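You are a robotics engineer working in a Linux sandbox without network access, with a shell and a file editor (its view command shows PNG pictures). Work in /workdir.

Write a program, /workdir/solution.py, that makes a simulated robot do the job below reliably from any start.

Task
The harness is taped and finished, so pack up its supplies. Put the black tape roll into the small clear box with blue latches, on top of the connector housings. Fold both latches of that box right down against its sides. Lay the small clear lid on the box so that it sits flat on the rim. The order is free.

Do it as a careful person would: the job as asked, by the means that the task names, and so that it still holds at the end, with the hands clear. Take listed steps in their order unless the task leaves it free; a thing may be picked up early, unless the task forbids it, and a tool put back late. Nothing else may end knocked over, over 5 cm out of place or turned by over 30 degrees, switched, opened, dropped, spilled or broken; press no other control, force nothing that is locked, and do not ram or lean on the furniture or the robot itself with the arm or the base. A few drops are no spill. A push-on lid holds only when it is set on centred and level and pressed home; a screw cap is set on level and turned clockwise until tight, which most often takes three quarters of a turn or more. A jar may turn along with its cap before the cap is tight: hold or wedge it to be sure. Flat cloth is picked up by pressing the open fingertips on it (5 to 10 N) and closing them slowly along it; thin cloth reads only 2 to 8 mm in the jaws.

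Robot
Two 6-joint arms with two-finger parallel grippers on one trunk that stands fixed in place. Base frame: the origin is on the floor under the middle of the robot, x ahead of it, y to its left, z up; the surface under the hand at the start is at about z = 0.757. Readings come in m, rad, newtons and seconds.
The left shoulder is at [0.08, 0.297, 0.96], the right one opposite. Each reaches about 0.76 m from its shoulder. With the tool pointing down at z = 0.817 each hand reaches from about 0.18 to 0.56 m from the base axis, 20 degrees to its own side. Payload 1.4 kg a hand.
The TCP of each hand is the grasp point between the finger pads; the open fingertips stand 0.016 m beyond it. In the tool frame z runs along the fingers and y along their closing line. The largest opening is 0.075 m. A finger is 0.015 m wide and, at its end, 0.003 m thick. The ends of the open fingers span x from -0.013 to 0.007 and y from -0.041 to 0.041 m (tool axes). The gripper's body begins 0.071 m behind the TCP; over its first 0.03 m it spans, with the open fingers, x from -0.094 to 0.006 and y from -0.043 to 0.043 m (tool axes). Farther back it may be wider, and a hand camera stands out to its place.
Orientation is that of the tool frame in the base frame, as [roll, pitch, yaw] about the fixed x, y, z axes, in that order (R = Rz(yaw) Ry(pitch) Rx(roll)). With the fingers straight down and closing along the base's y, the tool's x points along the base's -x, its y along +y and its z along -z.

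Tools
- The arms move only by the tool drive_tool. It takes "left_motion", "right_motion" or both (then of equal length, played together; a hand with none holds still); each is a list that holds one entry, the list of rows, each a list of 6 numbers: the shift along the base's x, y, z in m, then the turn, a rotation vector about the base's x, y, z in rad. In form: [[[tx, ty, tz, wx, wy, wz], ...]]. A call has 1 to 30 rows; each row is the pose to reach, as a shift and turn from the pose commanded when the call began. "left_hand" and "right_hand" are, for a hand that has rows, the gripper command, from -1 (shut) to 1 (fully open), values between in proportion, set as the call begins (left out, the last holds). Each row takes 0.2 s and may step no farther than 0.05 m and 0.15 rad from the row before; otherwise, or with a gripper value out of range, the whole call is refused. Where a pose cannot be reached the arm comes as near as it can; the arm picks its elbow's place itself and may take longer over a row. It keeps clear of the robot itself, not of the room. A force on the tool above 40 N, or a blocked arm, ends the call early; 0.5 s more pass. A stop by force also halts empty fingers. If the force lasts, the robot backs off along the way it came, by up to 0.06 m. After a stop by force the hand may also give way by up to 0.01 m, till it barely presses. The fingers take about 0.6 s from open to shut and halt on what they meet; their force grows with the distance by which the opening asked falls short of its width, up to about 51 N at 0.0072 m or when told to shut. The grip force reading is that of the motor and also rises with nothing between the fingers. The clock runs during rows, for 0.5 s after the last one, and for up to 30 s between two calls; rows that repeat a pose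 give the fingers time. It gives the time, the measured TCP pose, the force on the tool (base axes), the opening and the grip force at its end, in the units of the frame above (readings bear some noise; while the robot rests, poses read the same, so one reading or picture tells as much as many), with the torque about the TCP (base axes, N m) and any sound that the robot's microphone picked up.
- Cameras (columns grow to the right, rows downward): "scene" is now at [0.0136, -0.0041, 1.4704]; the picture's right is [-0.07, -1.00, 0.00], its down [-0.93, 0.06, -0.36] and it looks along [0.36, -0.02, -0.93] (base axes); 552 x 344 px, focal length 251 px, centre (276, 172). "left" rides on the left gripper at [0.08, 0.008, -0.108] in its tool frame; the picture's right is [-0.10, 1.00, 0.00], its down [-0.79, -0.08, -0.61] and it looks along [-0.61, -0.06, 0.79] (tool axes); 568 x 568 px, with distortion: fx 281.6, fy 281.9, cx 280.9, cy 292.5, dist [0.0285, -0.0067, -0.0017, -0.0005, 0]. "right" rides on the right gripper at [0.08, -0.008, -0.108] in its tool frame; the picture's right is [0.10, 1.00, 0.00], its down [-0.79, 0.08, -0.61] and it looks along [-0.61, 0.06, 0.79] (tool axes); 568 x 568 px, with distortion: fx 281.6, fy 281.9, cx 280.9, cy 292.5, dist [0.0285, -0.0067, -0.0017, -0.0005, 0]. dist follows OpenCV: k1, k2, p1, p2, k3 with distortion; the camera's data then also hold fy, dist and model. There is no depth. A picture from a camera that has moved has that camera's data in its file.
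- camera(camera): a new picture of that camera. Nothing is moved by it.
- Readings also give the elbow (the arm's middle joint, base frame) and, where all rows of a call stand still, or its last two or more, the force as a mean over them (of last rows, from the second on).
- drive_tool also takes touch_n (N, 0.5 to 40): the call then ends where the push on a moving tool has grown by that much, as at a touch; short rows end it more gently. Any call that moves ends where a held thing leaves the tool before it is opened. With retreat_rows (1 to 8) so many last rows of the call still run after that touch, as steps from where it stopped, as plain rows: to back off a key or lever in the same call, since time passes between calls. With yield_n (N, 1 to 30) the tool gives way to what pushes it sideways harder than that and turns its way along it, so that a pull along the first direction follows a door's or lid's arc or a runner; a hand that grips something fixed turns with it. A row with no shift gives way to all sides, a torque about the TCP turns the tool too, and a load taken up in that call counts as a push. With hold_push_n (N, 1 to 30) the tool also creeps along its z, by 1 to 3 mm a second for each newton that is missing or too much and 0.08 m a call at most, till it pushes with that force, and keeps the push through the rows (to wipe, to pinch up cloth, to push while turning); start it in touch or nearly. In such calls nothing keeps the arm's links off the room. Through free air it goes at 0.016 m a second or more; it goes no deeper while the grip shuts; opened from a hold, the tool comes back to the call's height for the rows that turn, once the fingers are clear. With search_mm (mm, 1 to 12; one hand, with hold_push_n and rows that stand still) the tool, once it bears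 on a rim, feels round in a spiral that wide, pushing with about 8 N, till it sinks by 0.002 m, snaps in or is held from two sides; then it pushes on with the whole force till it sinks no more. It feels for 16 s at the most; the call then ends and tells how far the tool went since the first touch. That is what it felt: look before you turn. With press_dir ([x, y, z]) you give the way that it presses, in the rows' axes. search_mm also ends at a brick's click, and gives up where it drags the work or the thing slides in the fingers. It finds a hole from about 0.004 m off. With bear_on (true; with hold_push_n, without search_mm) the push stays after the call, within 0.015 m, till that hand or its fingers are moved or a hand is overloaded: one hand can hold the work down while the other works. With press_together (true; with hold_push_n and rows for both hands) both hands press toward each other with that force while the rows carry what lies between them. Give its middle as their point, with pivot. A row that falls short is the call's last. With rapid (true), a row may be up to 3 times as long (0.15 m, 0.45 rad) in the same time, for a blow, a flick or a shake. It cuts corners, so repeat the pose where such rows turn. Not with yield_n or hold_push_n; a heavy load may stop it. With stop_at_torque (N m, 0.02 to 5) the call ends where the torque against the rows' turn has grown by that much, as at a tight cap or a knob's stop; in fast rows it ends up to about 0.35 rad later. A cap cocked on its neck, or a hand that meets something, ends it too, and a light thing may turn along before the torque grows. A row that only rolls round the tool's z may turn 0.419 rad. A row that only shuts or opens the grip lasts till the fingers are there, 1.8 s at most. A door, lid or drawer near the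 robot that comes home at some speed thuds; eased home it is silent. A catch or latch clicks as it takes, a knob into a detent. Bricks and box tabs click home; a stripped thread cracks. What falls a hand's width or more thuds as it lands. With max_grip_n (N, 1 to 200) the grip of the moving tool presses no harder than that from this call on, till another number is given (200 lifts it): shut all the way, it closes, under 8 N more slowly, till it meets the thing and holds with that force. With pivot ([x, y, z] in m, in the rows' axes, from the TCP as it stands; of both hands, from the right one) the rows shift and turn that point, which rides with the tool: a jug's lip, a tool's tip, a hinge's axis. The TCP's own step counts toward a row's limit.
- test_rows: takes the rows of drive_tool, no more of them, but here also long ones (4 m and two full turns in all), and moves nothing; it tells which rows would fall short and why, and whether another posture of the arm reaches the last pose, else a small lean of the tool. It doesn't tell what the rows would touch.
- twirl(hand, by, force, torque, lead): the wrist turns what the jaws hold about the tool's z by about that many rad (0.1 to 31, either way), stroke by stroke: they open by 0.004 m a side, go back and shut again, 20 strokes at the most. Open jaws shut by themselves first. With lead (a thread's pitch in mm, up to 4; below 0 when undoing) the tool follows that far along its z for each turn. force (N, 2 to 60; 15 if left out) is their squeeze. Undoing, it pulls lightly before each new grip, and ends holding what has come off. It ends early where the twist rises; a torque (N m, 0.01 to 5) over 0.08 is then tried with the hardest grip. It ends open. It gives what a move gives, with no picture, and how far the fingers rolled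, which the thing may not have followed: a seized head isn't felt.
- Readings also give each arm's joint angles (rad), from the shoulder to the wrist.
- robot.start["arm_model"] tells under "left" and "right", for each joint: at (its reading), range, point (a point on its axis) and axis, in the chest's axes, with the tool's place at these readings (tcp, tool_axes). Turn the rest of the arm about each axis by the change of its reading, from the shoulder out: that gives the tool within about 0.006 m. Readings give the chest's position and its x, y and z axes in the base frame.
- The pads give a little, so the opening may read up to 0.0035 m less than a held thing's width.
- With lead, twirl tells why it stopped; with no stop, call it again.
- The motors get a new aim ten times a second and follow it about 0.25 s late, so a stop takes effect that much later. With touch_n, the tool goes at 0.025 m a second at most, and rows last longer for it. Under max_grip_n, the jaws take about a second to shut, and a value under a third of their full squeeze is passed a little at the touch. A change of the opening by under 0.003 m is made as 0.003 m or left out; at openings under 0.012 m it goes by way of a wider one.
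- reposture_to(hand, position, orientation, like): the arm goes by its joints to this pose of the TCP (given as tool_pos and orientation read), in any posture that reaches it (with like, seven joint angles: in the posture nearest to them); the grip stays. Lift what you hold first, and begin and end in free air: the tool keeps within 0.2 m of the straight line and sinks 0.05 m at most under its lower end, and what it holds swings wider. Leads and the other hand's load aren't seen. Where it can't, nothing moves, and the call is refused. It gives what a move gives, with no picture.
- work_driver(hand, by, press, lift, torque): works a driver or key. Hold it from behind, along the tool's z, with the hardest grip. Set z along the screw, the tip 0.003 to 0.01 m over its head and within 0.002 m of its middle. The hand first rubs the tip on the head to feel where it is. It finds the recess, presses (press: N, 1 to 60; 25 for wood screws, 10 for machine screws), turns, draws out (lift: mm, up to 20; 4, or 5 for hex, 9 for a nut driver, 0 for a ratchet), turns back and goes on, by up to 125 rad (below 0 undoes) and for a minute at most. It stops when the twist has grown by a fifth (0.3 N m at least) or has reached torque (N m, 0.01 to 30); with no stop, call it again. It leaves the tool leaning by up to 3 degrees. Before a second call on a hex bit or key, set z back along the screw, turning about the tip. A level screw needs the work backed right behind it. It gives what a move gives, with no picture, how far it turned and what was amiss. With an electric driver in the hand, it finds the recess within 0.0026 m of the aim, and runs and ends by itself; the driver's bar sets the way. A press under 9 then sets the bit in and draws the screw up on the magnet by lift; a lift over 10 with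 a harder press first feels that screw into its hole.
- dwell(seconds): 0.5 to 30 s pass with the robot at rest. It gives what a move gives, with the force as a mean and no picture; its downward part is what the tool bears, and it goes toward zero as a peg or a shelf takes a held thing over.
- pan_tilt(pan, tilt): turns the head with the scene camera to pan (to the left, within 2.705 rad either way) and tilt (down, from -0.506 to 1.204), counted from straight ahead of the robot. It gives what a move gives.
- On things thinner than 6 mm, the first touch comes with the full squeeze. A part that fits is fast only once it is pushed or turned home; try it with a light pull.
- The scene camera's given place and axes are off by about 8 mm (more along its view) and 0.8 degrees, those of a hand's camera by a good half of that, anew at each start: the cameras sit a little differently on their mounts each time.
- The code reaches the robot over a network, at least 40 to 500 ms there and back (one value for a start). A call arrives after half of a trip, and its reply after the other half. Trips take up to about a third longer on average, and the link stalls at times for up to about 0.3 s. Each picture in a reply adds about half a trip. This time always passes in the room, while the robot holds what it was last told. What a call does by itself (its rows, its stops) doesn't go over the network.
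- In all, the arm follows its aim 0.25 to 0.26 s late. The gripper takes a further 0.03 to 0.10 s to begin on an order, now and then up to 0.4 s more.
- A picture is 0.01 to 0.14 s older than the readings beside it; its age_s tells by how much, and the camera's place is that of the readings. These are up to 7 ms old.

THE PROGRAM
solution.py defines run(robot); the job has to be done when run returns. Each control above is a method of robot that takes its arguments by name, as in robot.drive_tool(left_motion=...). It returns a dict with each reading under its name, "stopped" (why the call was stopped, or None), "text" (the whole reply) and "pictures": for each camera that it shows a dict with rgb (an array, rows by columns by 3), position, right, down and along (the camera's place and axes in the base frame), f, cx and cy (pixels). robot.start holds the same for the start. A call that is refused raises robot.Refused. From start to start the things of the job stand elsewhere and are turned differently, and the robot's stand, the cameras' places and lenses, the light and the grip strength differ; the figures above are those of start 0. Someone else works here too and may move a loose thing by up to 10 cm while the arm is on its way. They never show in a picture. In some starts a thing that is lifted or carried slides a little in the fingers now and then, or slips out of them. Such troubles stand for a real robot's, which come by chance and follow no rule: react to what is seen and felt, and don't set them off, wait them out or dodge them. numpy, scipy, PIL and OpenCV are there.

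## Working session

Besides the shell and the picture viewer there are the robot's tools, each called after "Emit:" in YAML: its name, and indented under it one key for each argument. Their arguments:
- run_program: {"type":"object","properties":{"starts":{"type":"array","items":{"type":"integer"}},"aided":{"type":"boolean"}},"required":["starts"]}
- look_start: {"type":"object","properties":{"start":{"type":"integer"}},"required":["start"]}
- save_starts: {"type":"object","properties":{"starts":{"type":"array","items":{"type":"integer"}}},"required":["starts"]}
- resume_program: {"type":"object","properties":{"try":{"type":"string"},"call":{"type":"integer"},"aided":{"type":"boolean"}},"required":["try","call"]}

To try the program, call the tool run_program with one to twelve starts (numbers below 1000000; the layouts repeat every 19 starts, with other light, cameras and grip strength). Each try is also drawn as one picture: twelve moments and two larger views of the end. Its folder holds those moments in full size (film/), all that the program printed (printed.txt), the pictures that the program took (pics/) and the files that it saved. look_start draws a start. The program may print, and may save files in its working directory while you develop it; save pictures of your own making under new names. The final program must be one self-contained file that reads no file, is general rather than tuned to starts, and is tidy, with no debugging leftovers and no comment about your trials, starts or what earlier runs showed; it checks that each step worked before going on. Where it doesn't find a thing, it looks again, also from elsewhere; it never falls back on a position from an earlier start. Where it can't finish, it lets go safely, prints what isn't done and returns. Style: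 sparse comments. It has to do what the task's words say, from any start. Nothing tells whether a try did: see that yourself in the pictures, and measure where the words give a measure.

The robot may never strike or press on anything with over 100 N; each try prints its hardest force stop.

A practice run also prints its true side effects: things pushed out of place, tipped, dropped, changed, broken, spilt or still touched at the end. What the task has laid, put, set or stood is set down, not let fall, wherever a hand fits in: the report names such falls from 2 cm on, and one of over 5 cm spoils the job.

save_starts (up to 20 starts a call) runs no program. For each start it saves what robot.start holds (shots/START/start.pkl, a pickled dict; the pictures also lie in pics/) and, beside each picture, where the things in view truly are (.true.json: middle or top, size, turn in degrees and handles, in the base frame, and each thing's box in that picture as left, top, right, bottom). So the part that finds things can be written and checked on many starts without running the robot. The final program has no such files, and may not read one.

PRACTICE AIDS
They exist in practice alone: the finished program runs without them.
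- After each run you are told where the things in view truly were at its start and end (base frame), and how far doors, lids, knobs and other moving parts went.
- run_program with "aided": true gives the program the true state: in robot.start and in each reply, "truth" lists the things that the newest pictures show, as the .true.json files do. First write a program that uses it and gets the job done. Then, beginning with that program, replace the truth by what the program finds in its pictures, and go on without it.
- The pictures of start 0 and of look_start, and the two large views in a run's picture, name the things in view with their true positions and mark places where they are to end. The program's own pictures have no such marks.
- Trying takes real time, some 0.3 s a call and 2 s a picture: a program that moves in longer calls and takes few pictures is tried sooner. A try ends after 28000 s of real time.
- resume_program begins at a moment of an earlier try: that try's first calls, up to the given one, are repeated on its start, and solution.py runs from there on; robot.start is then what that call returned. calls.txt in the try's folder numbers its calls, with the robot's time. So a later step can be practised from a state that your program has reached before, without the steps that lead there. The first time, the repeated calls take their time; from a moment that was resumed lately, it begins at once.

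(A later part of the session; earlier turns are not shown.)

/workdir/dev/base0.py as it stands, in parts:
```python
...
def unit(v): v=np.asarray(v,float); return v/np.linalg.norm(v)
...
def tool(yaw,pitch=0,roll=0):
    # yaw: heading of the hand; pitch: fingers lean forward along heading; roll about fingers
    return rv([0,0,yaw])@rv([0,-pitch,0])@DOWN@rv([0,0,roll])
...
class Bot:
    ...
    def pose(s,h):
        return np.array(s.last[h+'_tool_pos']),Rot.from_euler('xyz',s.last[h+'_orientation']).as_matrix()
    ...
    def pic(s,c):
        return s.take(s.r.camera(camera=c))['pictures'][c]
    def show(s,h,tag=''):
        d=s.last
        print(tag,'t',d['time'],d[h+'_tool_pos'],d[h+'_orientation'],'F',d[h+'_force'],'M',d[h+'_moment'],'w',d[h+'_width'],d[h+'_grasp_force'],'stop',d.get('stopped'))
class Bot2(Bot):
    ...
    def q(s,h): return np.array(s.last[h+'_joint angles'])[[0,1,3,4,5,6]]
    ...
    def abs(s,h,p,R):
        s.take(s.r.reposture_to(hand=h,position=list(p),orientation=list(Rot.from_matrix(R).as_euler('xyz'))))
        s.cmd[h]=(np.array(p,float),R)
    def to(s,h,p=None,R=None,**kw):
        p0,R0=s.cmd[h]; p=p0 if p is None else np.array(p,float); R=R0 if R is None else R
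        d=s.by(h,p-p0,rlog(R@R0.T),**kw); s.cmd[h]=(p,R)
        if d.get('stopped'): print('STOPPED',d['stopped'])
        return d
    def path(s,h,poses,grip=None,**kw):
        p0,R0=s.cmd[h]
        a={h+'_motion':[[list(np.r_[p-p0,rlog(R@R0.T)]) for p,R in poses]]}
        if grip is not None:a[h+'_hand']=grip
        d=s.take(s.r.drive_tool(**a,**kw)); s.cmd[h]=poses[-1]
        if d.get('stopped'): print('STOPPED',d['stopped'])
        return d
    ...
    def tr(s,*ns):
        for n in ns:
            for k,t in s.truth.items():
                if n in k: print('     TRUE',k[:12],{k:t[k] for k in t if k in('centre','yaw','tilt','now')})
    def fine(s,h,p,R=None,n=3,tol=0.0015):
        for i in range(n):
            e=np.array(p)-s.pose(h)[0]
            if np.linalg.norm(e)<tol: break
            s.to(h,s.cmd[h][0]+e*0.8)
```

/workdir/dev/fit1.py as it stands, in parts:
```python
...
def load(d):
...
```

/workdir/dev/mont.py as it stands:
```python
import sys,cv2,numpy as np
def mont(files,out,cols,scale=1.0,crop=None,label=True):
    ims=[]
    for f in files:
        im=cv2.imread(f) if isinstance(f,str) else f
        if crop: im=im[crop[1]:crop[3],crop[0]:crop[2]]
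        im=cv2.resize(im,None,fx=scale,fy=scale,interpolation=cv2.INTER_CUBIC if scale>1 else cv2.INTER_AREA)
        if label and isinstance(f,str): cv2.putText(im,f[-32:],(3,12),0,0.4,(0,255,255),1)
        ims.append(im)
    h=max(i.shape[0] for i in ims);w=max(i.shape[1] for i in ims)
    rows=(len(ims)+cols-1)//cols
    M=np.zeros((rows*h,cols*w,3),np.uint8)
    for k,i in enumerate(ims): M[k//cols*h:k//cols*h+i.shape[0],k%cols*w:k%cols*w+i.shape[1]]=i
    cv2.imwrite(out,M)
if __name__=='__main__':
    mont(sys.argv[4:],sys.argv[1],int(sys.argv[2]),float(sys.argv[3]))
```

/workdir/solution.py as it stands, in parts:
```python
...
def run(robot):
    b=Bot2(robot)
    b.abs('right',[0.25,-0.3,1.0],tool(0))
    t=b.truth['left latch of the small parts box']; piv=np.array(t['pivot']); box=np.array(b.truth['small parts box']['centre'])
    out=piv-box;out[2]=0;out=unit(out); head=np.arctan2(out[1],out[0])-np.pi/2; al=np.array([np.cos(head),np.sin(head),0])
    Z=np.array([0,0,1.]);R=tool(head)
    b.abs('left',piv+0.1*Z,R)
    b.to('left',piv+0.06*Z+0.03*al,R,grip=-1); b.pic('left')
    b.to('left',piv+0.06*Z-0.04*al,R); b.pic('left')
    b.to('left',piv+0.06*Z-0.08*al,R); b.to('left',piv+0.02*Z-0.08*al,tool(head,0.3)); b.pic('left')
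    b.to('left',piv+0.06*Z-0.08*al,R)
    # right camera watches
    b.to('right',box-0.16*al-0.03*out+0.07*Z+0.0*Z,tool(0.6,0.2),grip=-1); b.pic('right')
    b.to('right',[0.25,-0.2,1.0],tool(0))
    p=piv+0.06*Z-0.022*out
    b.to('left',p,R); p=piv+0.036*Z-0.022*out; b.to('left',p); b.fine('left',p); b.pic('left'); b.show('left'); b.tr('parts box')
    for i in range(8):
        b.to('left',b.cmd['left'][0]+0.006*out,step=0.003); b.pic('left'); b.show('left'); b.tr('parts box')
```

View /workdir/dev/a.png

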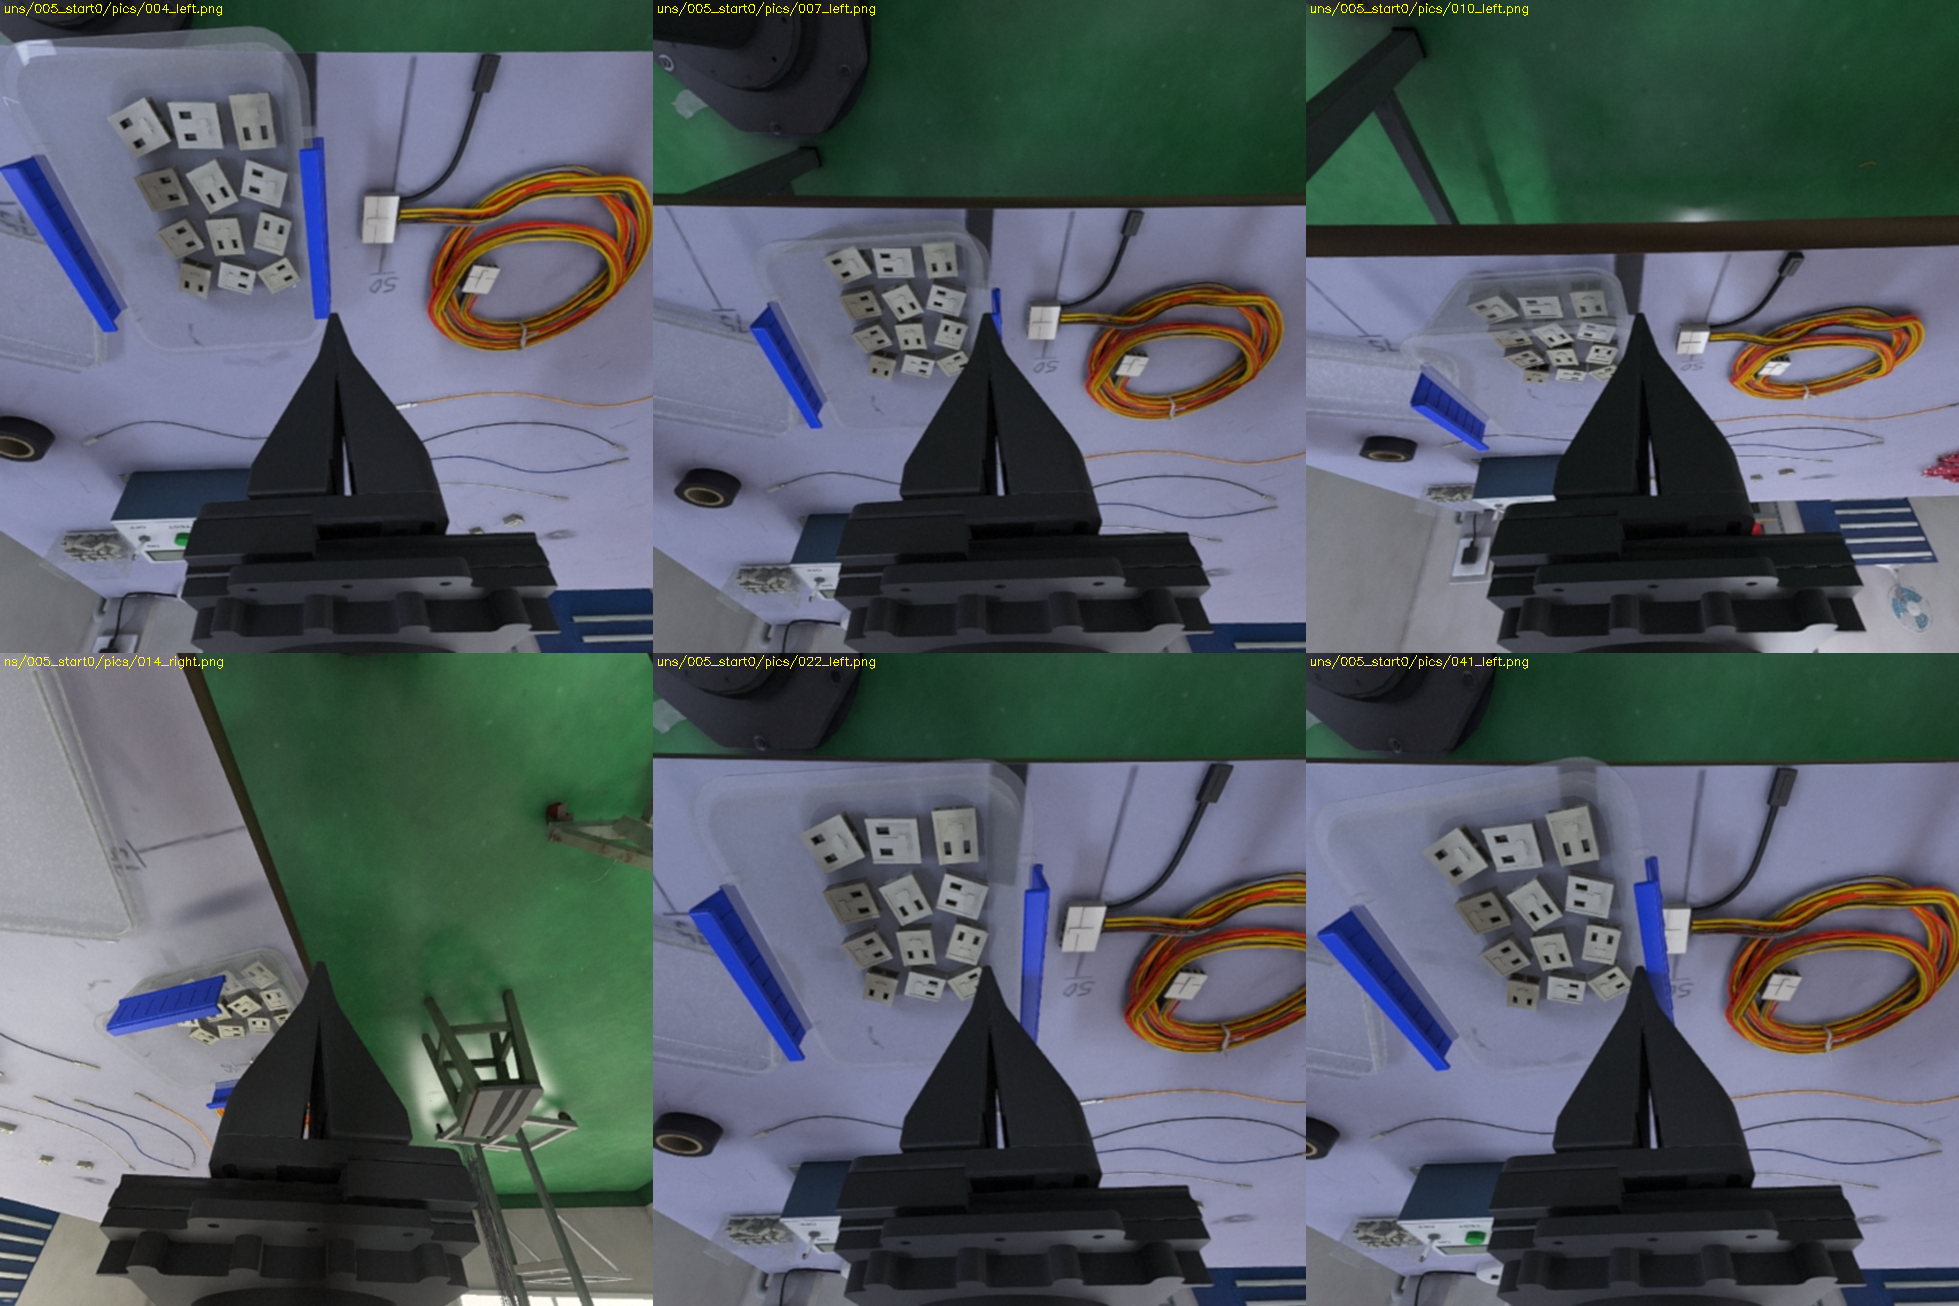

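```bash
cd /workdir; cat > dev/e5.py <<'E'
def run(robot):
    b=Bot2(robot)
    t=b.truth['left latch of the small parts box']; piv=np.array(t['pivot']); box=np.array(b.truth['small parts box']['centre'])
    out=piv-box;out[2]=0;out=unit(out); head=np.arctan2(out[1],out[0])-np.pi/2; al=np.array([np.cos(head),np.sin(head),0])
    Z=np.array([0,0,1.]);R=tool(head)
    b.abs('left',piv+0.12*Z+0.05*out,R)
    g=box+0.073*al-0.015*out; g[2]=0.806; Rr=tool(head+np.pi/2,0.55)
    b.abs('right',g+0.10*Z,Rr); b.to('right',g+0.04*Z,grip=0); b.pic('right'); b.to('right',g,step=0.015); b.fine('right',g); b.pic('right')
    b.to('right',hold=3,grip=-1); b.show('right'); b.pic('right'); b.tr('parts box')
    p=piv+0.06*Z-0.018*out-0.015*al
    b.to('left',p,R,grip=-1); p=p-0.024*Z; b.to('left',p); b.fine('left',p); b.pic('left'); b.show('left'); b.tr('parts box')
    def rep():
        b.pic('left'); q=b.pose('left')[0]-piv; c=b.cmd['left'][0]-piv; F=np.array(b.last['left_force']);Fr=np.array(b.last['right_force'])
        T=b.truth
        print('cmd %.0f %.0f tcp %.0f %.0f F %.1f %.1f Fr %.1f %.1f'%(c@out*1e3,c[2]*1e3,q@out*1e3,q[2]*1e3,F@out,F[2],Fr@out,Fr[2]),T['left latch of the small parts box']['now'],T['small parts box']['centre'],T['small parts box']['yaw'],T['small parts box']['tilt'],b.last['text'].count('sound'))
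    for d in [(6,0)]*6+[(3,-5)]*2+[(0,-6)]*6+[(-4,-3)]*2+[(-6,0)]*3:
        b.to('left',b.cmd['left'][0]+d[0]*1e-3*out+d[1]*1e-3*Z,step=0.003,hold=2); rep()
    b.to('left',b.cmd['left'][0]+0.03*out); rep()
    b.to('left',b.cmd['left'][0]+0.1*Z); rep()
E
cat dev/base0.py dev/e5.py > solution.py
```

```text
(no output)
```

Emit:
run_program:
  starts: [0]
  aided: true

```text
start 0: the program crashed; ended at 0 s after 1 calls; force stops 0; side effects: none; picture: runs/006_start0/film.png
truly, at the start (base frame, m): left latch of the small parts box middle [0.498, 0.196, 0.821], turned to 180.0 degrees (shut 0.0, open 180.0); right latch of the small parts box middle [0.424, 0.094, 0.821], turned to 180.0 degrees (shut 0.0, open 180.0); insulating tape middle [0.48, -0.212, 0.766], turned 19.0 degrees; small parts box middle [0.461, 0.145, 0.785], turned -126.0 degrees; small box lid middle [0.388, -0.03, 0.767], turned 120.0 degrees; small box rim top [0.461, 0.145, 0.812], turned -126.0 degrees; connector housing middle [0.423, 0.172, 0.766], turned 141.0 degrees; connector housing middle [0.406, 0.147, 0.766], turned 162.0 degrees; connector housing middle [0.441, 0.197, 0.766], turned -125.0 degrees; connector housing middle [0.448, 0.154, 0.766], turned -107.0 degrees; connector housing middle [0.43, 0.13, 0.766], turned -27.0 degrees; connector housing middle [0.466, 0.179, 0.766], turned 123.0 degrees; connector housing middle [0.473, 0.136, 0.766], turned -126.0 degrees; connector housing middle [0.455, 0.112, 0.766], turned -17.0 degrees; connector housing middle [0.491, 0.161, 0.766], turned 32.0 degrees; small black harness plug middle [0.504, 0.304, 0.76], turned 137.0 degrees
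truly, at the end (base frame, m): left latch of the small parts box middle [0.498, 0.196, 0.821], turned to 180.0 degrees (shut 0.0, open 180.0); right latch of the small parts box middle [0.424, 0.094, 0.821], turned to 180.0 degrees (shut 0.0, open 180.0); insulating tape middle [0.48, -0.212, 0.766], turned 19.0 degrees; small parts box middle [0.461, 0.145, 0.785], turned -126.0 degrees; small box lid middle [0.388, -0.03, 0.767], turned 120.0 degrees; small box rim top [0.461, 0.145, 0.812], turned -126.0 degrees; connector housing middle [0.423, 0.172, 0.766], turned 141.0 degrees; connector housing middle [0.406, 0.147, 0.766], turned 162.0 degrees; connector housing middle [0.441, 0.197, 0.766], turned -125.0 degrees; connector housing middle [0.448, 0.154, 0.766], turned -107.0 degrees; connector housing middle [0.43, 0.13, 0.766], turned -27.0 degrees; connector housing middle [0.466, 0.179, 0.766], turned 123.0 degrees; connector housing middle [0.473, 0.136, 0.766], turned -126.0 degrees; connector housing middle [0.455, 0.112, 0.766], turned -17.0 degrees; connector housing middle [0.491, 0.161, 0.766], turned 32.0 degrees; small black harness plug middle [0.504, 0.304, 0.76], turned 137.0 degrees
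truly, parts that move: left latch of the small parts box turns from 0 (shut) to 180 (open) degrees: 180 at the start, 180 to 180 on the way, 180 at the end; right latch of the small parts box turns from 0 (shut) to 180 (open) degrees: 180 at the start, 180 to 180 on the way, 180 at the end
Traceback (most recent call last):
  File "solution.py", line 104, in run
    b.abs('left',piv+0.12*Z+0.05*out,R)
    ~~~~~^^^^^^^^^^^^^^^^^^^^^^^^^^^^^^
  File "solution.py", line 74, in abs
    s.take(s.r.reposture_to(hand=h,position=list(p),orientation=list(Rot.from_matrix(R).as_euler('xyz'))))
           ~~~~~~~~~~~~~~~~^^^^^^^^^^^^^^^^^^^^^^^^^^^^^^^^^^^^^^^^^^^^^^^^^^^^^^^^^^^^^^^^^^^^^^^^^^^^^^
Refused: it found no way there; nothing moved
```

```bash
cd /workdir; d=$(ls -d runs/*_start0 | tail -1); cat $d/printed.txt | cut -c1-200; python3 dev/mont.py dev/a.png 4 0.8 $(ls $d/pics/*.png | tail -n +4 | awk 'NR<=4||NR%3==1')
```

```text
Traceback (most recent call last):
  File "solution.py", line 104, in run
    b.abs('left',piv+0.12*Z+0.05*out,R)
    ~~~~~^^^^^^^^^^^^^^^^^^^^^^^^^^^^^^
  File "solution.py", line 74, in abs
    s.take(s.r.reposture_to(hand=h,position=list(p),orientation=list(Rot.from_matrix(R).as_euler('xyz'))))
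           ~~~~~~~~~~~~~~~~^^^^^^^^^^^^^^^^^^^^^^^^^^^^^^^^^^^^^^^^^^^^^^^^^^^^^^^^^^^^^^^^^^^^^^^^^^^^^^
Refused: it found no way there; nothing movedTraceback (most recent call last):
  File "/workdir/dev/mont.py", line 16, in <module>
    mont(sys.argv[4:],sys.argv[1],int(sys.argv[2]),float(sys.argv[3]))
    ~~~~^^^^^^^^^^^^^^^^^^^^^^^^^^^^^^^^^^^^^^^^^^^^^^^^^^^^^^^^^^^^^^
  File "/workdir/dev/mont.py", line 10, in mont
    h=max(i.shape[0] for i in ims);w=max(i.shape[1] for i in ims)
ValueError: max() iterable argument is empty
```

View /workdir/dev/a.png

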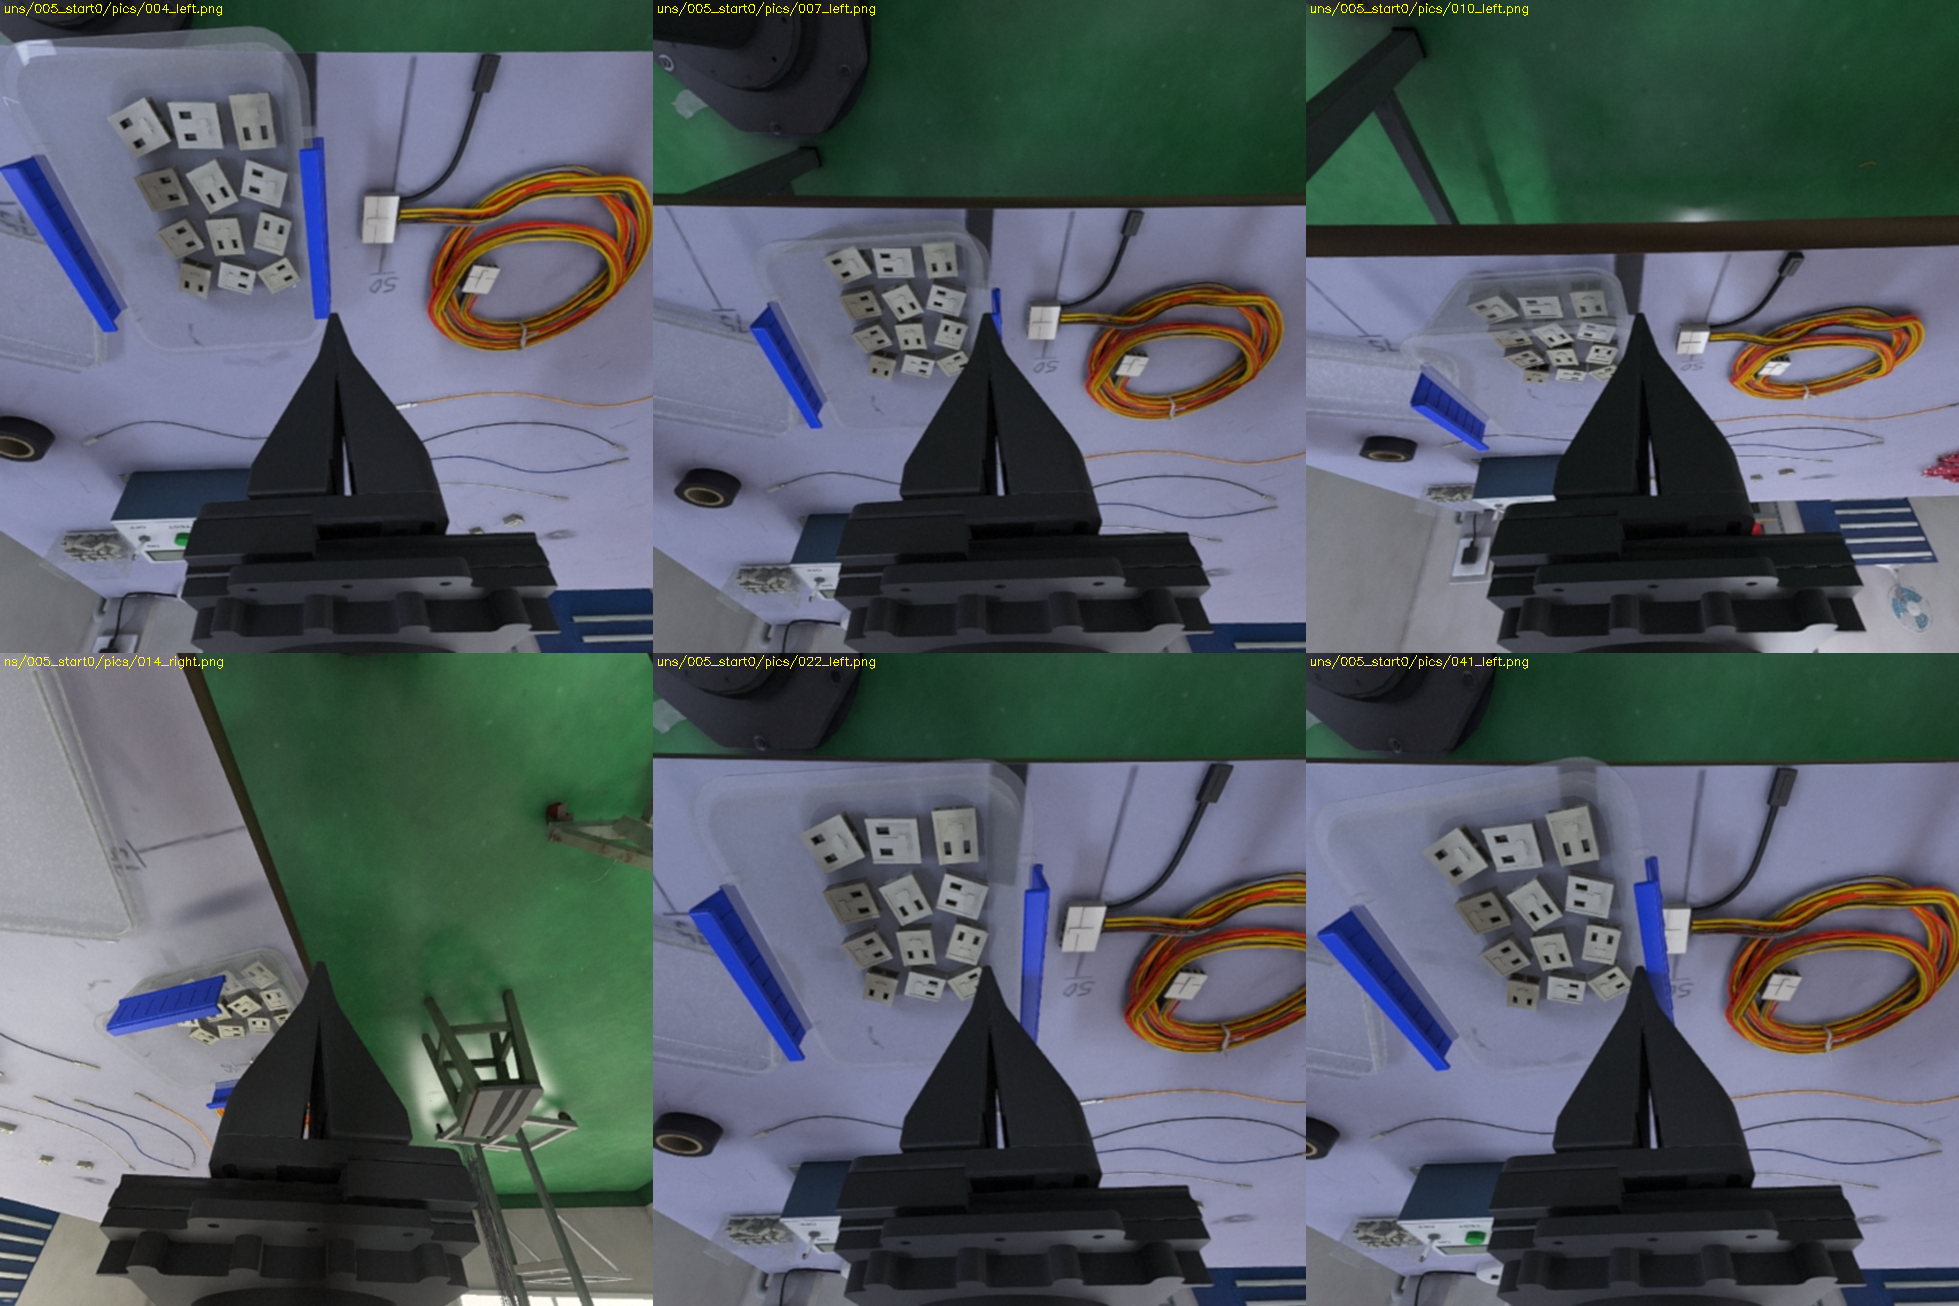

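```bash
cd /workdir; sed -i "s/b.abs('left',piv+0.12\*Z+0.05\*out,R)/b.to('left',[0.40,0.3,0.95],R)/; s/b.abs('right',g+0.10\*Z,Rr)/b.to('right',g+0.10*Z,Rr)/" dev/e5.py; cat dev/base0.py dev/e5.py > solution.py
```

```text
(no output)
```

Emit:
run_program:
  starts: [0]
  aided: true

```text
start 0: the program ran to its end; ended at 66 s after 59 calls; force stops 0; side effects: small box is still touched; picture: runs/007_start0/film.png
truly, at the start (base frame, m): left latch of the small parts box middle [0.498, 0.196, 0.821], turned to 180.0 degrees (shut 0.0, open 180.0); right latch of the small parts box middle [0.424, 0.094, 0.821], turned to 180.0 degrees (shut 0.0, open 180.0); insulating tape middle [0.48, -0.212, 0.766], turned 19.0 degrees; small parts box middle [0.461, 0.145, 0.785], turned -126.0 degrees; small box lid middle [0.388, -0.03, 0.767], turned 120.0 degrees; small box rim top [0.461, 0.145, 0.812], turned -126.0 degrees; connector housing middle [0.423, 0.172, 0.766], turned 141.0 degrees; connector housing middle [0.406, 0.147, 0.766], turned 162.0 degrees; connector housing middle [0.441, 0.197, 0.766], turned -125.0 degrees; connector housing middle [0.448, 0.154, 0.766], turned -107.0 degrees; connector housing middle [0.43, 0.13, 0.766], turned -27.0 degrees; connector housing middle [0.466, 0.179, 0.766], turned 123.0 degrees; connector housing middle [0.473, 0.136, 0.766], turned -126.0 degrees; connector housing middle [0.455, 0.112, 0.766], turned -17.0 degrees; connector housing middle [0.491, 0.161, 0.766], turned 32.0 degrees; small black harness plug middle [0.504, 0.304, 0.76], turned 137.0 degrees
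truly, at the end (base frame, m): left latch of the small parts box middle [0.506, 0.2, 0.823], turned to 179.4 degrees (shut 0.0, open 180.0); right latch of the small parts box middle [0.43, 0.099, 0.822], turned to 180.0 degrees (shut 0.0, open 180.0); insulating tape middle [0.48, -0.212, 0.766], turned 19.0 degrees; small parts box middle [0.469, 0.149, 0.786], turned -127.0 degrees; small box lid middle [0.388, -0.03, 0.767], turned 120.0 degrees; small box rim top [0.468, 0.149, 0.814], turned -127.0 degrees; connector housing middle [0.487, 0.097, 0.768], turned -150.0 degrees; connector housing middle [0.506, 0.122, 0.769], turned -58.0 degrees; connector housing middle [0.463, 0.115, 0.768], turned -18.0 degrees; connector housing middle [0.524, 0.147, 0.769], turned -12.0 degrees; connector housing middle [0.482, 0.14, 0.768], turned -128.0 degrees; connector housing middle [0.5, 0.165, 0.768], turned 31.0 degrees; connector housing middle [0.439, 0.134, 0.767], turned -29.0 degrees; connector housing middle [0.458, 0.159, 0.767], turned -108.0 degrees; connector housing middle [0.477, 0.183, 0.768], turned 121.0 degrees; 6-way harness connector middle [0.53, 0.22, 0.762], turned -129.0 degrees
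truly, parts that move: left latch of the small parts box turns from 0 (shut) to 180 (open) degrees: 180 at the start, 179.4 to 180 on the way, 179.4 at the end; right latch of the small parts box turns from 0 (shut) to 180 (open) degrees: 180 at the start, 180 to 180 on the way, 180 at the end
 t 12.8 [0.5089, 0.0935, 0.8087] [3.088, 0.539, -2.251] F [-1.8, -3.0, 3.5] M [0.26, 0.58, 0.2] w 0.0025 51.0 stop None
     TRUE left latch o {'centre': [0.5, 0.194, 0.822], 'now': 180.0}
     TRUE right latch  {'centre': [0.426, 0.092, 0.822], 'now': 180.0}
     TRUE small parts  {'centre': [0.464, 0.143, 0.786], 'yaw': -126.0, 'tilt': 1}
 t 19.1 [0.4783, 0.1899, 0.8523] [-3.142, 0.044, 2.522] F [1.3, 1.3, 10.6] M [-0.59, -0.66, -0.09] w 0.0 39.5 stop None
     TRUE left latch o {'centre': [0.502, 0.192, 0.821], 'now': 180.0}
     TRUE right latch  {'centre': [0.426, 0.092, 0.821], 'now': 180.0}
     TRUE small parts  {'centre': [0.464, 0.142, 0.785], 'yaw': -127.0, 'tilt': 0}
cmd -14 6 tcp -15 46 F -2.9 8.4 Fr -1.0 1.2 180.0 [0.464, 0.142, 0.785] -127.0 0 0
cmd -8 6 tcp -9 36 F -0.5 4.8 Fr -2.5 0.7 180.0 [0.464, 0.142, 0.785] -127.0 0 0
cmd -2 6 tcp -7 35 F -3.6 3.9 Fr -2.3 0.8 180.0 [0.464, 0.142, 0.785] -127.0 0 0
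cmd 4 6 tcp -7 36 F -4.8 4.9 Fr -0.6 1.1 180.0 [0.464, 0.142, 0.785] -127.0 0 0
cmd 10 6 tcp -6 36 F -5.3 4.9 Fr -1.8 0.0 179.9 [0.465, 0.143, 0.785] -127.0 0 0
cmd 16 6 tcp -5 36 F -5.8 4.9 Fr -0.9 1.1 179.9 [0.465, 0.143, 0.785] -127.0 0 0
cmd 19 1 tcp -5 35 F -6.1 6.9 Fr -1.2 1.6 179.9 [0.465, 0.143, 0.785] -128.0 0 0
cmd 22 -4 tcp -4 35 F -6.0 8.0 Fr -1.9 1.5 179.9 [0.465, 0.144, 0.785] -128.0 0 0
cmd 22 -10 tcp -4 34 F -6.2 10.4 Fr 0.6 1.3 179.8 [0.465, 0.144, 0.785] -128.0 0 0
cmd 22 -16 tcp -4 32 F -5.6 12.8 Fr 7.7 2.7 179.8 [0.465, 0.144, 0.785] -128.0 0 0
cmd 22 -22 tcp -4 31 F -4.6 13.9 Fr 9.6 3.0 179.7 [0.466, 0.144, 0.785] -128.0 0 0
cmd 22 -28 tcp -4 30 F -5.9 15.2 Fr 10.0 1.4 179.7 [0.466, 0.144, 0.785] -128.0 0 0
cmd 22 -34 tcp -4 29 F -6.0 16.7 Fr 9.4 2.3 179.7 [0.466, 0.144, 0.785] -128.0 0 0
cmd 22 -40 tcp -4 28 F -6.9 18.2 Fr 10.5 2.7 179.7 [0.467, 0.144, 0.785] -129.0 0 0
cmd 18 -43 tcp -4 27 F -5.2 21.0 Fr 10.4 2.2 179.6 [0.467, 0.144, 0.785] -129.0 0 0
cmd 14 -46 tcp -5 26 F -3.8 20.7 Fr 9.6 0.9 179.6 [0.467, 0.144, 0.785] -129.0 0 0
cmd 8 -46 tcp -5 25 F -1.8 20.4 Fr 9.2 1.2 179.6 [0.468, 0.144, 0.785] -129.0 0 0
cmd 2 -46 tcp -8 25 F -0.2 20.4 Fr 9.5 2.7 179.6 [0.468, 0.143, 0.785] -129.0 0 0
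cmd -4 -46 tcp -9 24 F 0.7 19.7 Fr 9.1 3.1 179.5 [0.469, 0.143, 0.785] -129.0 0 0
cmd 26 -46 tcp -4 24 F -9.3 17.8 Fr 7.2 2.7 179.5 [0.47, 0.143, 0.785] -130.0 0 0
cmd 26 54 tcp 23 64 F -4.1 -1.2 Fr 3.0 2.9 179.4 [0.469, 0.149, 0.786] -127.0 1 0
```

```bash
cd /workdir; d=runs/007_start0; ls $d/film; python3 dev/mont.py dev/a.png 3 1 $(ls $d/pics/*.png | tail -n +4 | awk 'NR<=5') $(ls $d/film/*.png | sed -n 6p)
```

```text
00_0s.png
01_5s.png
02_11s.png
03_16s.png
04_21s.png
05_28s.png
06_35s.png
07_42s.png
08_49s.png
09_55s.png
10_62s.png
11_66s.png
```

View /workdir/dev/a.png

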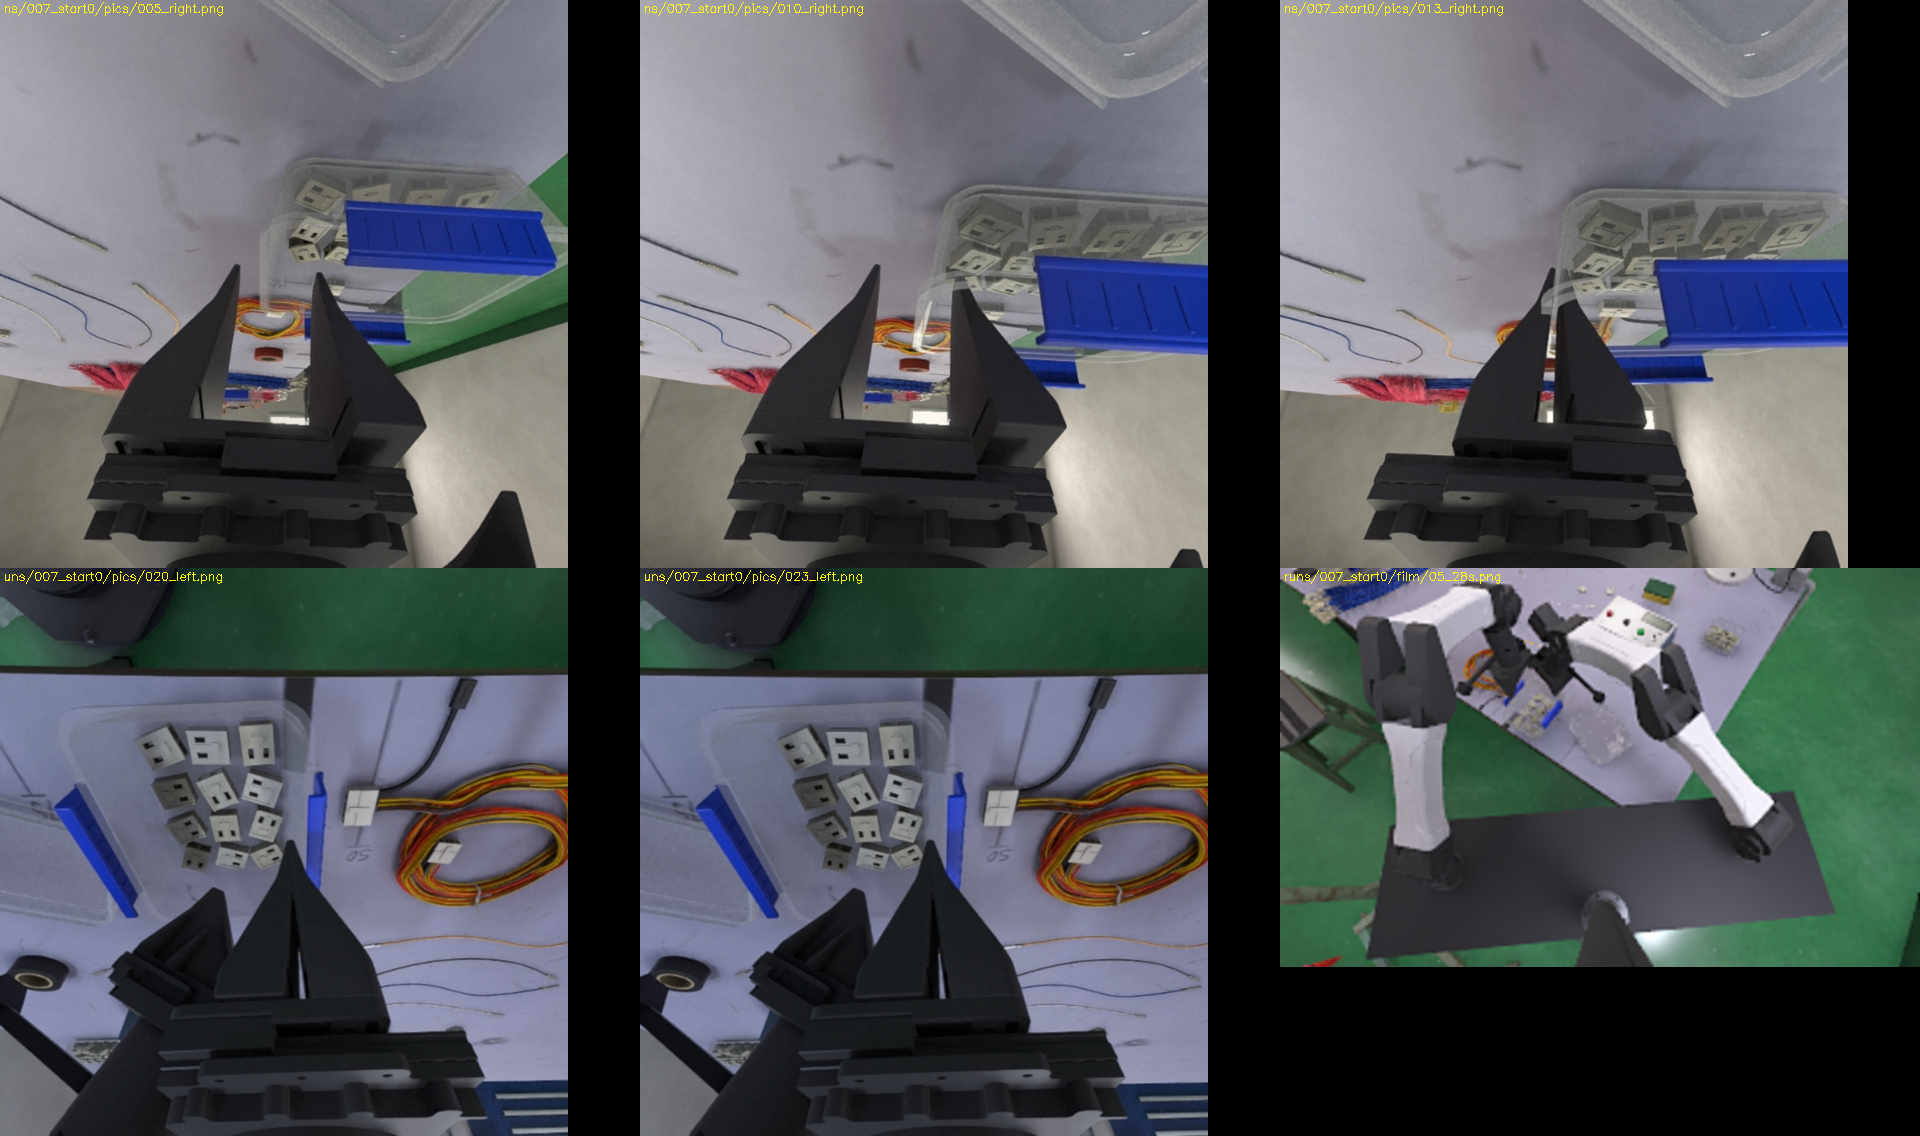

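```bash
mkdir -p /workdir/src; cd /workdir; cat > src/a_geom.py <<'E'
"""Pack the tape roll into the clear box, fold its latches down and lay the lid on it."""
import itertools

import cv2
import numpy as np
from scipy import ndimage, optimize, sparse
from scipy.spatial.transform import Rotation

HANDS = ("left", "right")
JOINTS = [0, 1, 3, 4, 5, 6]
X, Y, Z = np.eye(3)
DOWN = np.diag([-1.0, 1.0, -1.0])


# ---------------------------------------------------------------- geometry

def rot(v):
    return cv2.Rodrigues(np.asarray(v, float))[0]


def rotvec(R):
    return Rotation.from_matrix(R).as_rotvec()


def unit(v):
    v = np.asarray(v, float)
    return v / np.linalg.norm(v, axis=-1, keepdims=True)


def square_up(M):
    U, _, V = np.linalg.svd(M)
    return U @ V


def skew(v):
    S = np.zeros(v.shape[:-1] + (3, 3))
    S[..., 2, 1], S[..., 0, 2], S[..., 1, 0] = v[..., 0], v[..., 1], v[..., 2]
    return S - np.swapaxes(S, -1, -2)


def wrap(angle, period=2 * np.pi):
    return (angle + period / 2) % period - period / 2


def level(angle):
    return np.array([np.cos(angle), np.sin(angle), 0.0])


def heading(v):
    return np.arctan2(v[1], v[0])


def tool(yaw, lean=0.0, roll=0.0):
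    """Fingers down with the camera behind them along yaw, leant forward, then rolled about the fingers."""
    return rot(yaw * Z) @ rot(-lean * Y) @ DOWN @ rot(roll * Z)

E
cat > src/b_kin.py <<'E'

# ---------------------------------------------------------------- arm kinematics

# Errors of an arm: joint offsets, sag under gravity, gear play, and the camera's turn and shift on its mount.
OFFSET, SAG, PLAY, MOUNT_TURN, MOUNT_SHIFT = slice(0, 6), slice(6, 12), slice(12, 18), slice(18, 21), slice(21, 24)
ERROR_MEAN = np.r_[np.zeros(6), np.zeros(6), np.zeros(6), np.zeros(6)]
ERROR_SPREAD = np.r_[[0.03] * 6, [1e-6, 0.003, 0.005, 0.02, 0.02, 0.02], [0.003] * 6, [0.008] * 3, [0.004] * 3]
LINK_MASS = np.array([0.0, 1.0, 1.0, 0.4, 0.4, 0.7])


class Chain:
    """Forward and inverse kinematics of one arm, as read and as it truly stands."""

    def __init__(self, model, chest):
        self.at = np.array(model["at"])[JOINTS]
        self.points = np.array(model["point"])[JOINTS] + chest
        self.axes = unit(np.array(model["axis"])[JOINTS])
        self.low, self.high = np.array(model["range"])[JOINTS].T
        self.tcp = np.array(model["tcp"]) + chest
        self.tool_axes = square_up(np.array(model["tool_axes"]).T)
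        self.error = ERROR_MEAN.copy()

    def frames(self, q):
        """TCP, tool axes, and a point and the direction of every joint axis."""
        R, t = np.eye(3), np.zeros(3)
        points, axes = np.empty((6, 3)), np.empty((6, 3))
        for i in range(6):
            points[i], axes[i] = R @ self.points[i] + t, R @ self.axes[i]
            Q = rot(axes[i] * (q[i] - self.at[i]))
            R, t = Q @ R, Q @ (t - points[i]) + points[i]
        return R @ self.tcp + t, R @ self.tool_axes, points, axes

    def solve(self, p, R, seed):
        """Joint angles near the seed for a pose, or None."""
        q = np.array(seed, float)
        last = np.inf
        for i in range(50):
            p0, R0, points, axes = self.frames(q)
            miss = np.r_[p - p0, 0.2 * cv2.Rodrigues(R @ R0.T)[0].ravel()]
            size = np.linalg.norm(miss)
            if size < 5e-5:
                return q
            if i > 8 and size > 0.97 * last:
                break
            last = size
            J = np.r_[(skew(axes) @ (p0 - points)[..., None])[..., 0].T, 0.2 * axes.T]
            step = np.linalg.solve(J.T @ J + 2e-5 * np.eye(6), J.T @ miss)
            q = np.clip(q + step * min(1.0, 0.5 / np.abs(step).max()), self.low, self.high)
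        return None

    def gravity(self, q):
        p, _, points, axes = self.frames(q)
        middles = (points + np.r_[points[1:], [p]]) / 2
        mass = np.cumsum(LINK_MASS[::-1])[::-1]
        moment = np.cumsum((LINK_MASS[:, None] * middles)[::-1], axis=0)[::-1] - mass[:, None] * points
        return -9.8 * (axes[:, 0] * moment[:, 1] - axes[:, 1] * moment[:, 0])

    def bend(self, q, slack=0.0):
        """True joint angles less the read ones."""
        e = self.error
        return e[OFFSET] + e[SAG] * self.gravity(q) + e[PLAY] * slack

    def carry(self, q, slack, p, R):
        """Where a frame on the tool truly is, given where it is read; also the joint axes."""
        _, _, points, axes = self.frames(q)
        for point, axis, angle in zip(points[::-1], axes[::-1], self.bend(q, slack)[::-1]):
            Q = rot(axis * angle)
            p, R = Q @ (p - point) + point, Q @ R
        return p, R, points, axes

E
cat > src/c_view.py <<'E'

# ---------------------------------------------------------------- pictures

class View:
    """One picture with its camera. A hand camera's pose is corrected by its arm's errors."""

    def __init__(self, picture, chain=None, q=None, slack=None, tool_pose=None, width=None):
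        self.rgb = np.ascontiguousarray(picture["rgb"])
        self.f = np.array([picture["f"], picture.get("fy", picture["f"])], float)
        self.centre = np.array([picture["cx"], picture["cy"]], float) - 0.5
        self.dist = np.array(picture.get("dist", np.zeros(5)), float)
        self.read_t = np.array(picture["position"], float)
        self.read_R = square_up(np.c_[picture["right"], picture["down"], picture["along"]])
        self.chain, self.q, self.slack, self.tool_pose, self.width = chain, q, slack, tool_pose, width
        self.t, self.R = self.predicted()[:2]

    def mounted(self):
        e = self.chain.error
        return self.read_t + self.tool_pose[1] @ e[MOUNT_SHIFT], self.read_R @ rot(e[MOUNT_TURN])

    def predicted(self):
        """The camera's pose by the arm's errors, and its derivative (turn, shift) by them."""
        if self.chain is None:
            return self.read_t, self.read_R, None
        t, R, points, axes = self.chain.carry(self.q, self.slack, *self.mounted())
        joint = np.r_[axes.T, np.cross(axes, t - points).T]
        J = np.zeros((6, len(ERROR_MEAN)))
        J[:, OFFSET], J[:, SAG], J[:, PLAY] = joint, joint * self.chain.gravity(self.q), joint * self.slack
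        J[:3, MOUNT_TURN], J[3:, MOUNT_SHIFT] = R, self.tool_pose[1]
        return t, R, J

    def pixels(self, local):
        """Pixels of points in the camera's frame; far outside the picture for what it cannot see."""
        depth = np.maximum(local[..., 2], 1e-3)
        x, y = local[..., 0] / depth, local[..., 1] / depth
        r2 = np.minimum(x * x + y * y, 4.0)
        k1, k2, p1, p2, k3 = self.dist
        radial = 1 + r2 * (k1 + r2 * (k2 + r2 * k3))
        u = x * radial + 2 * p1 * x * y + p2 * (r2 + 2 * x * x)
        v = y * radial + 2 * p2 * x * y + p1 * (r2 + 2 * y * y)
        uv = np.stack([u, v], -1) * self.f + self.centre
        return np.where((r2 < 4.0)[..., None] & (local[..., 2:] > 0.01), uv, -1e4)

    def project(self, points):
        return self.pixels((np.asarray(points) - self.t) @ self.R)

    def normalised(self, uv):
        K = np.array([[self.f[0], 0, self.centre[0]], [0, self.f[1], self.centre[1]], [0, 0, 1]])
        return cv2.undistortPoints(np.asarray(uv, float).reshape(-1, 1, 2), K, self.dist).reshape(-1, 2)

    def rays(self, uv):
        xy = self.normalised(uv)
        return unit(np.c_[xy, np.ones(len(xy))] @ self.R.T)

    def on_plane(self, uv, z):
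        rays = self.rays(uv)
        return self.t + rays * ((z - self.t[2]) / np.minimum(rays[:, 2], -1e-3))[:, None]

E
cat > dev/tips.py <<'E'
import sys,pickle
exec(''.join(open(f'src/{f}.py').read() for f in['a_geom','b_kin','c_view']))
sys.path.insert(0,'dev');from mont import mont
np.set_printoptions(precision=1,suppress=True,linewidth=170)
ims=[]
for s in [0,2,3,5,7,9]:
    d=pickle.load(open(f'shots/{s}/start.pkl','rb'))
    for h in HANDS:
        v=View(d['pictures'][h]);p=np.array(d[h+'_tool_pos']);R=Rotation.from_euler('xyz',d[h+'_orientation']).as_matrix()
        for sg in(-1,1):
            P=np.array([[0.007,sg*0.0375,0.016],[0.007,sg*0.041,0.016],[-0.005,sg*0.041,0.016],[0.007,sg*0.0375,0.0]])
            u=v.project(p+P@R.T);c=u[0].astype(int)
            cr=cv2.resize(v.rgb[c[1]-22:c[1]+28,c[0]-25:c[0]+25,::-1],None,fx=5,fy=5,interpolation=cv2.INTER_CUBIC)
            for k in u: cv2.circle(cr,((k-c+[25.5,22.5])*5).astype(int),2,(0,0,255),-1)
            ims.append(cr)
    print(s,[ (d['pictures'][h]['f'],d['pictures'][h]['cx'],d['pictures'][h]['cy'],d['pictures'][h]['rgb'].shape,d['pictures'][h]['dist'].tolist()) for h in HANDS[:1]],d['pictures']['scene']['f'],d['pictures']['scene']['rgb'].shape,(View(d['pictures']['left']).read_t-d['left_tool_pos'])@Rotation.from_euler('xyz',d['left_orientation']).as_matrix()*1000)
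mont(ims,'dev/a.png',8,0.8)
E
python3 dev/tips.py
```

```text
0 [(281.6, 280.9, 292.5, (568, 568, 3), [0.0285, -0.0067, -0.0017, -0.0005, 0.0])] 251.3 (344, 552, 3) [  79.5    7.9 -108.8]
2 [(281.6, 280.9, 292.5, (568, 568, 3), [0.0285, -0.0067, -0.0017, -0.0005, 0.0])] 245.7 (344, 552, 3) [  79.3    7.9 -109. ]
3 [(281.6, 280.9, 292.5, (568, 568, 3), [0.0285, -0.0067, -0.0017, -0.0005, 0.0])] 210.3 (344, 552, 3) [  79.5    8.  -108.5]
5 [(281.6, 280.9, 292.5, (568, 568, 3), [0.0285, -0.0067, -0.0017, -0.0005, 0.0])] 222.4 (344, 552, 3) [  79.5    8.  -108.8]
7 [(281.6, 280.9, 292.5, (568, 568, 3), [0.0285, -0.0067, -0.0017, -0.0005, 0.0])] 230.1 (344, 552, 3) [  79.4    7.7 -108.8]
9 [(281.6, 280.9, 292.5, (568, 568, 3), [0.0285, -0.0067, -0.0017, -0.0005, 0.0])] 205.2 (344, 552, 3) [  79.7    7.9 -108.6]
```

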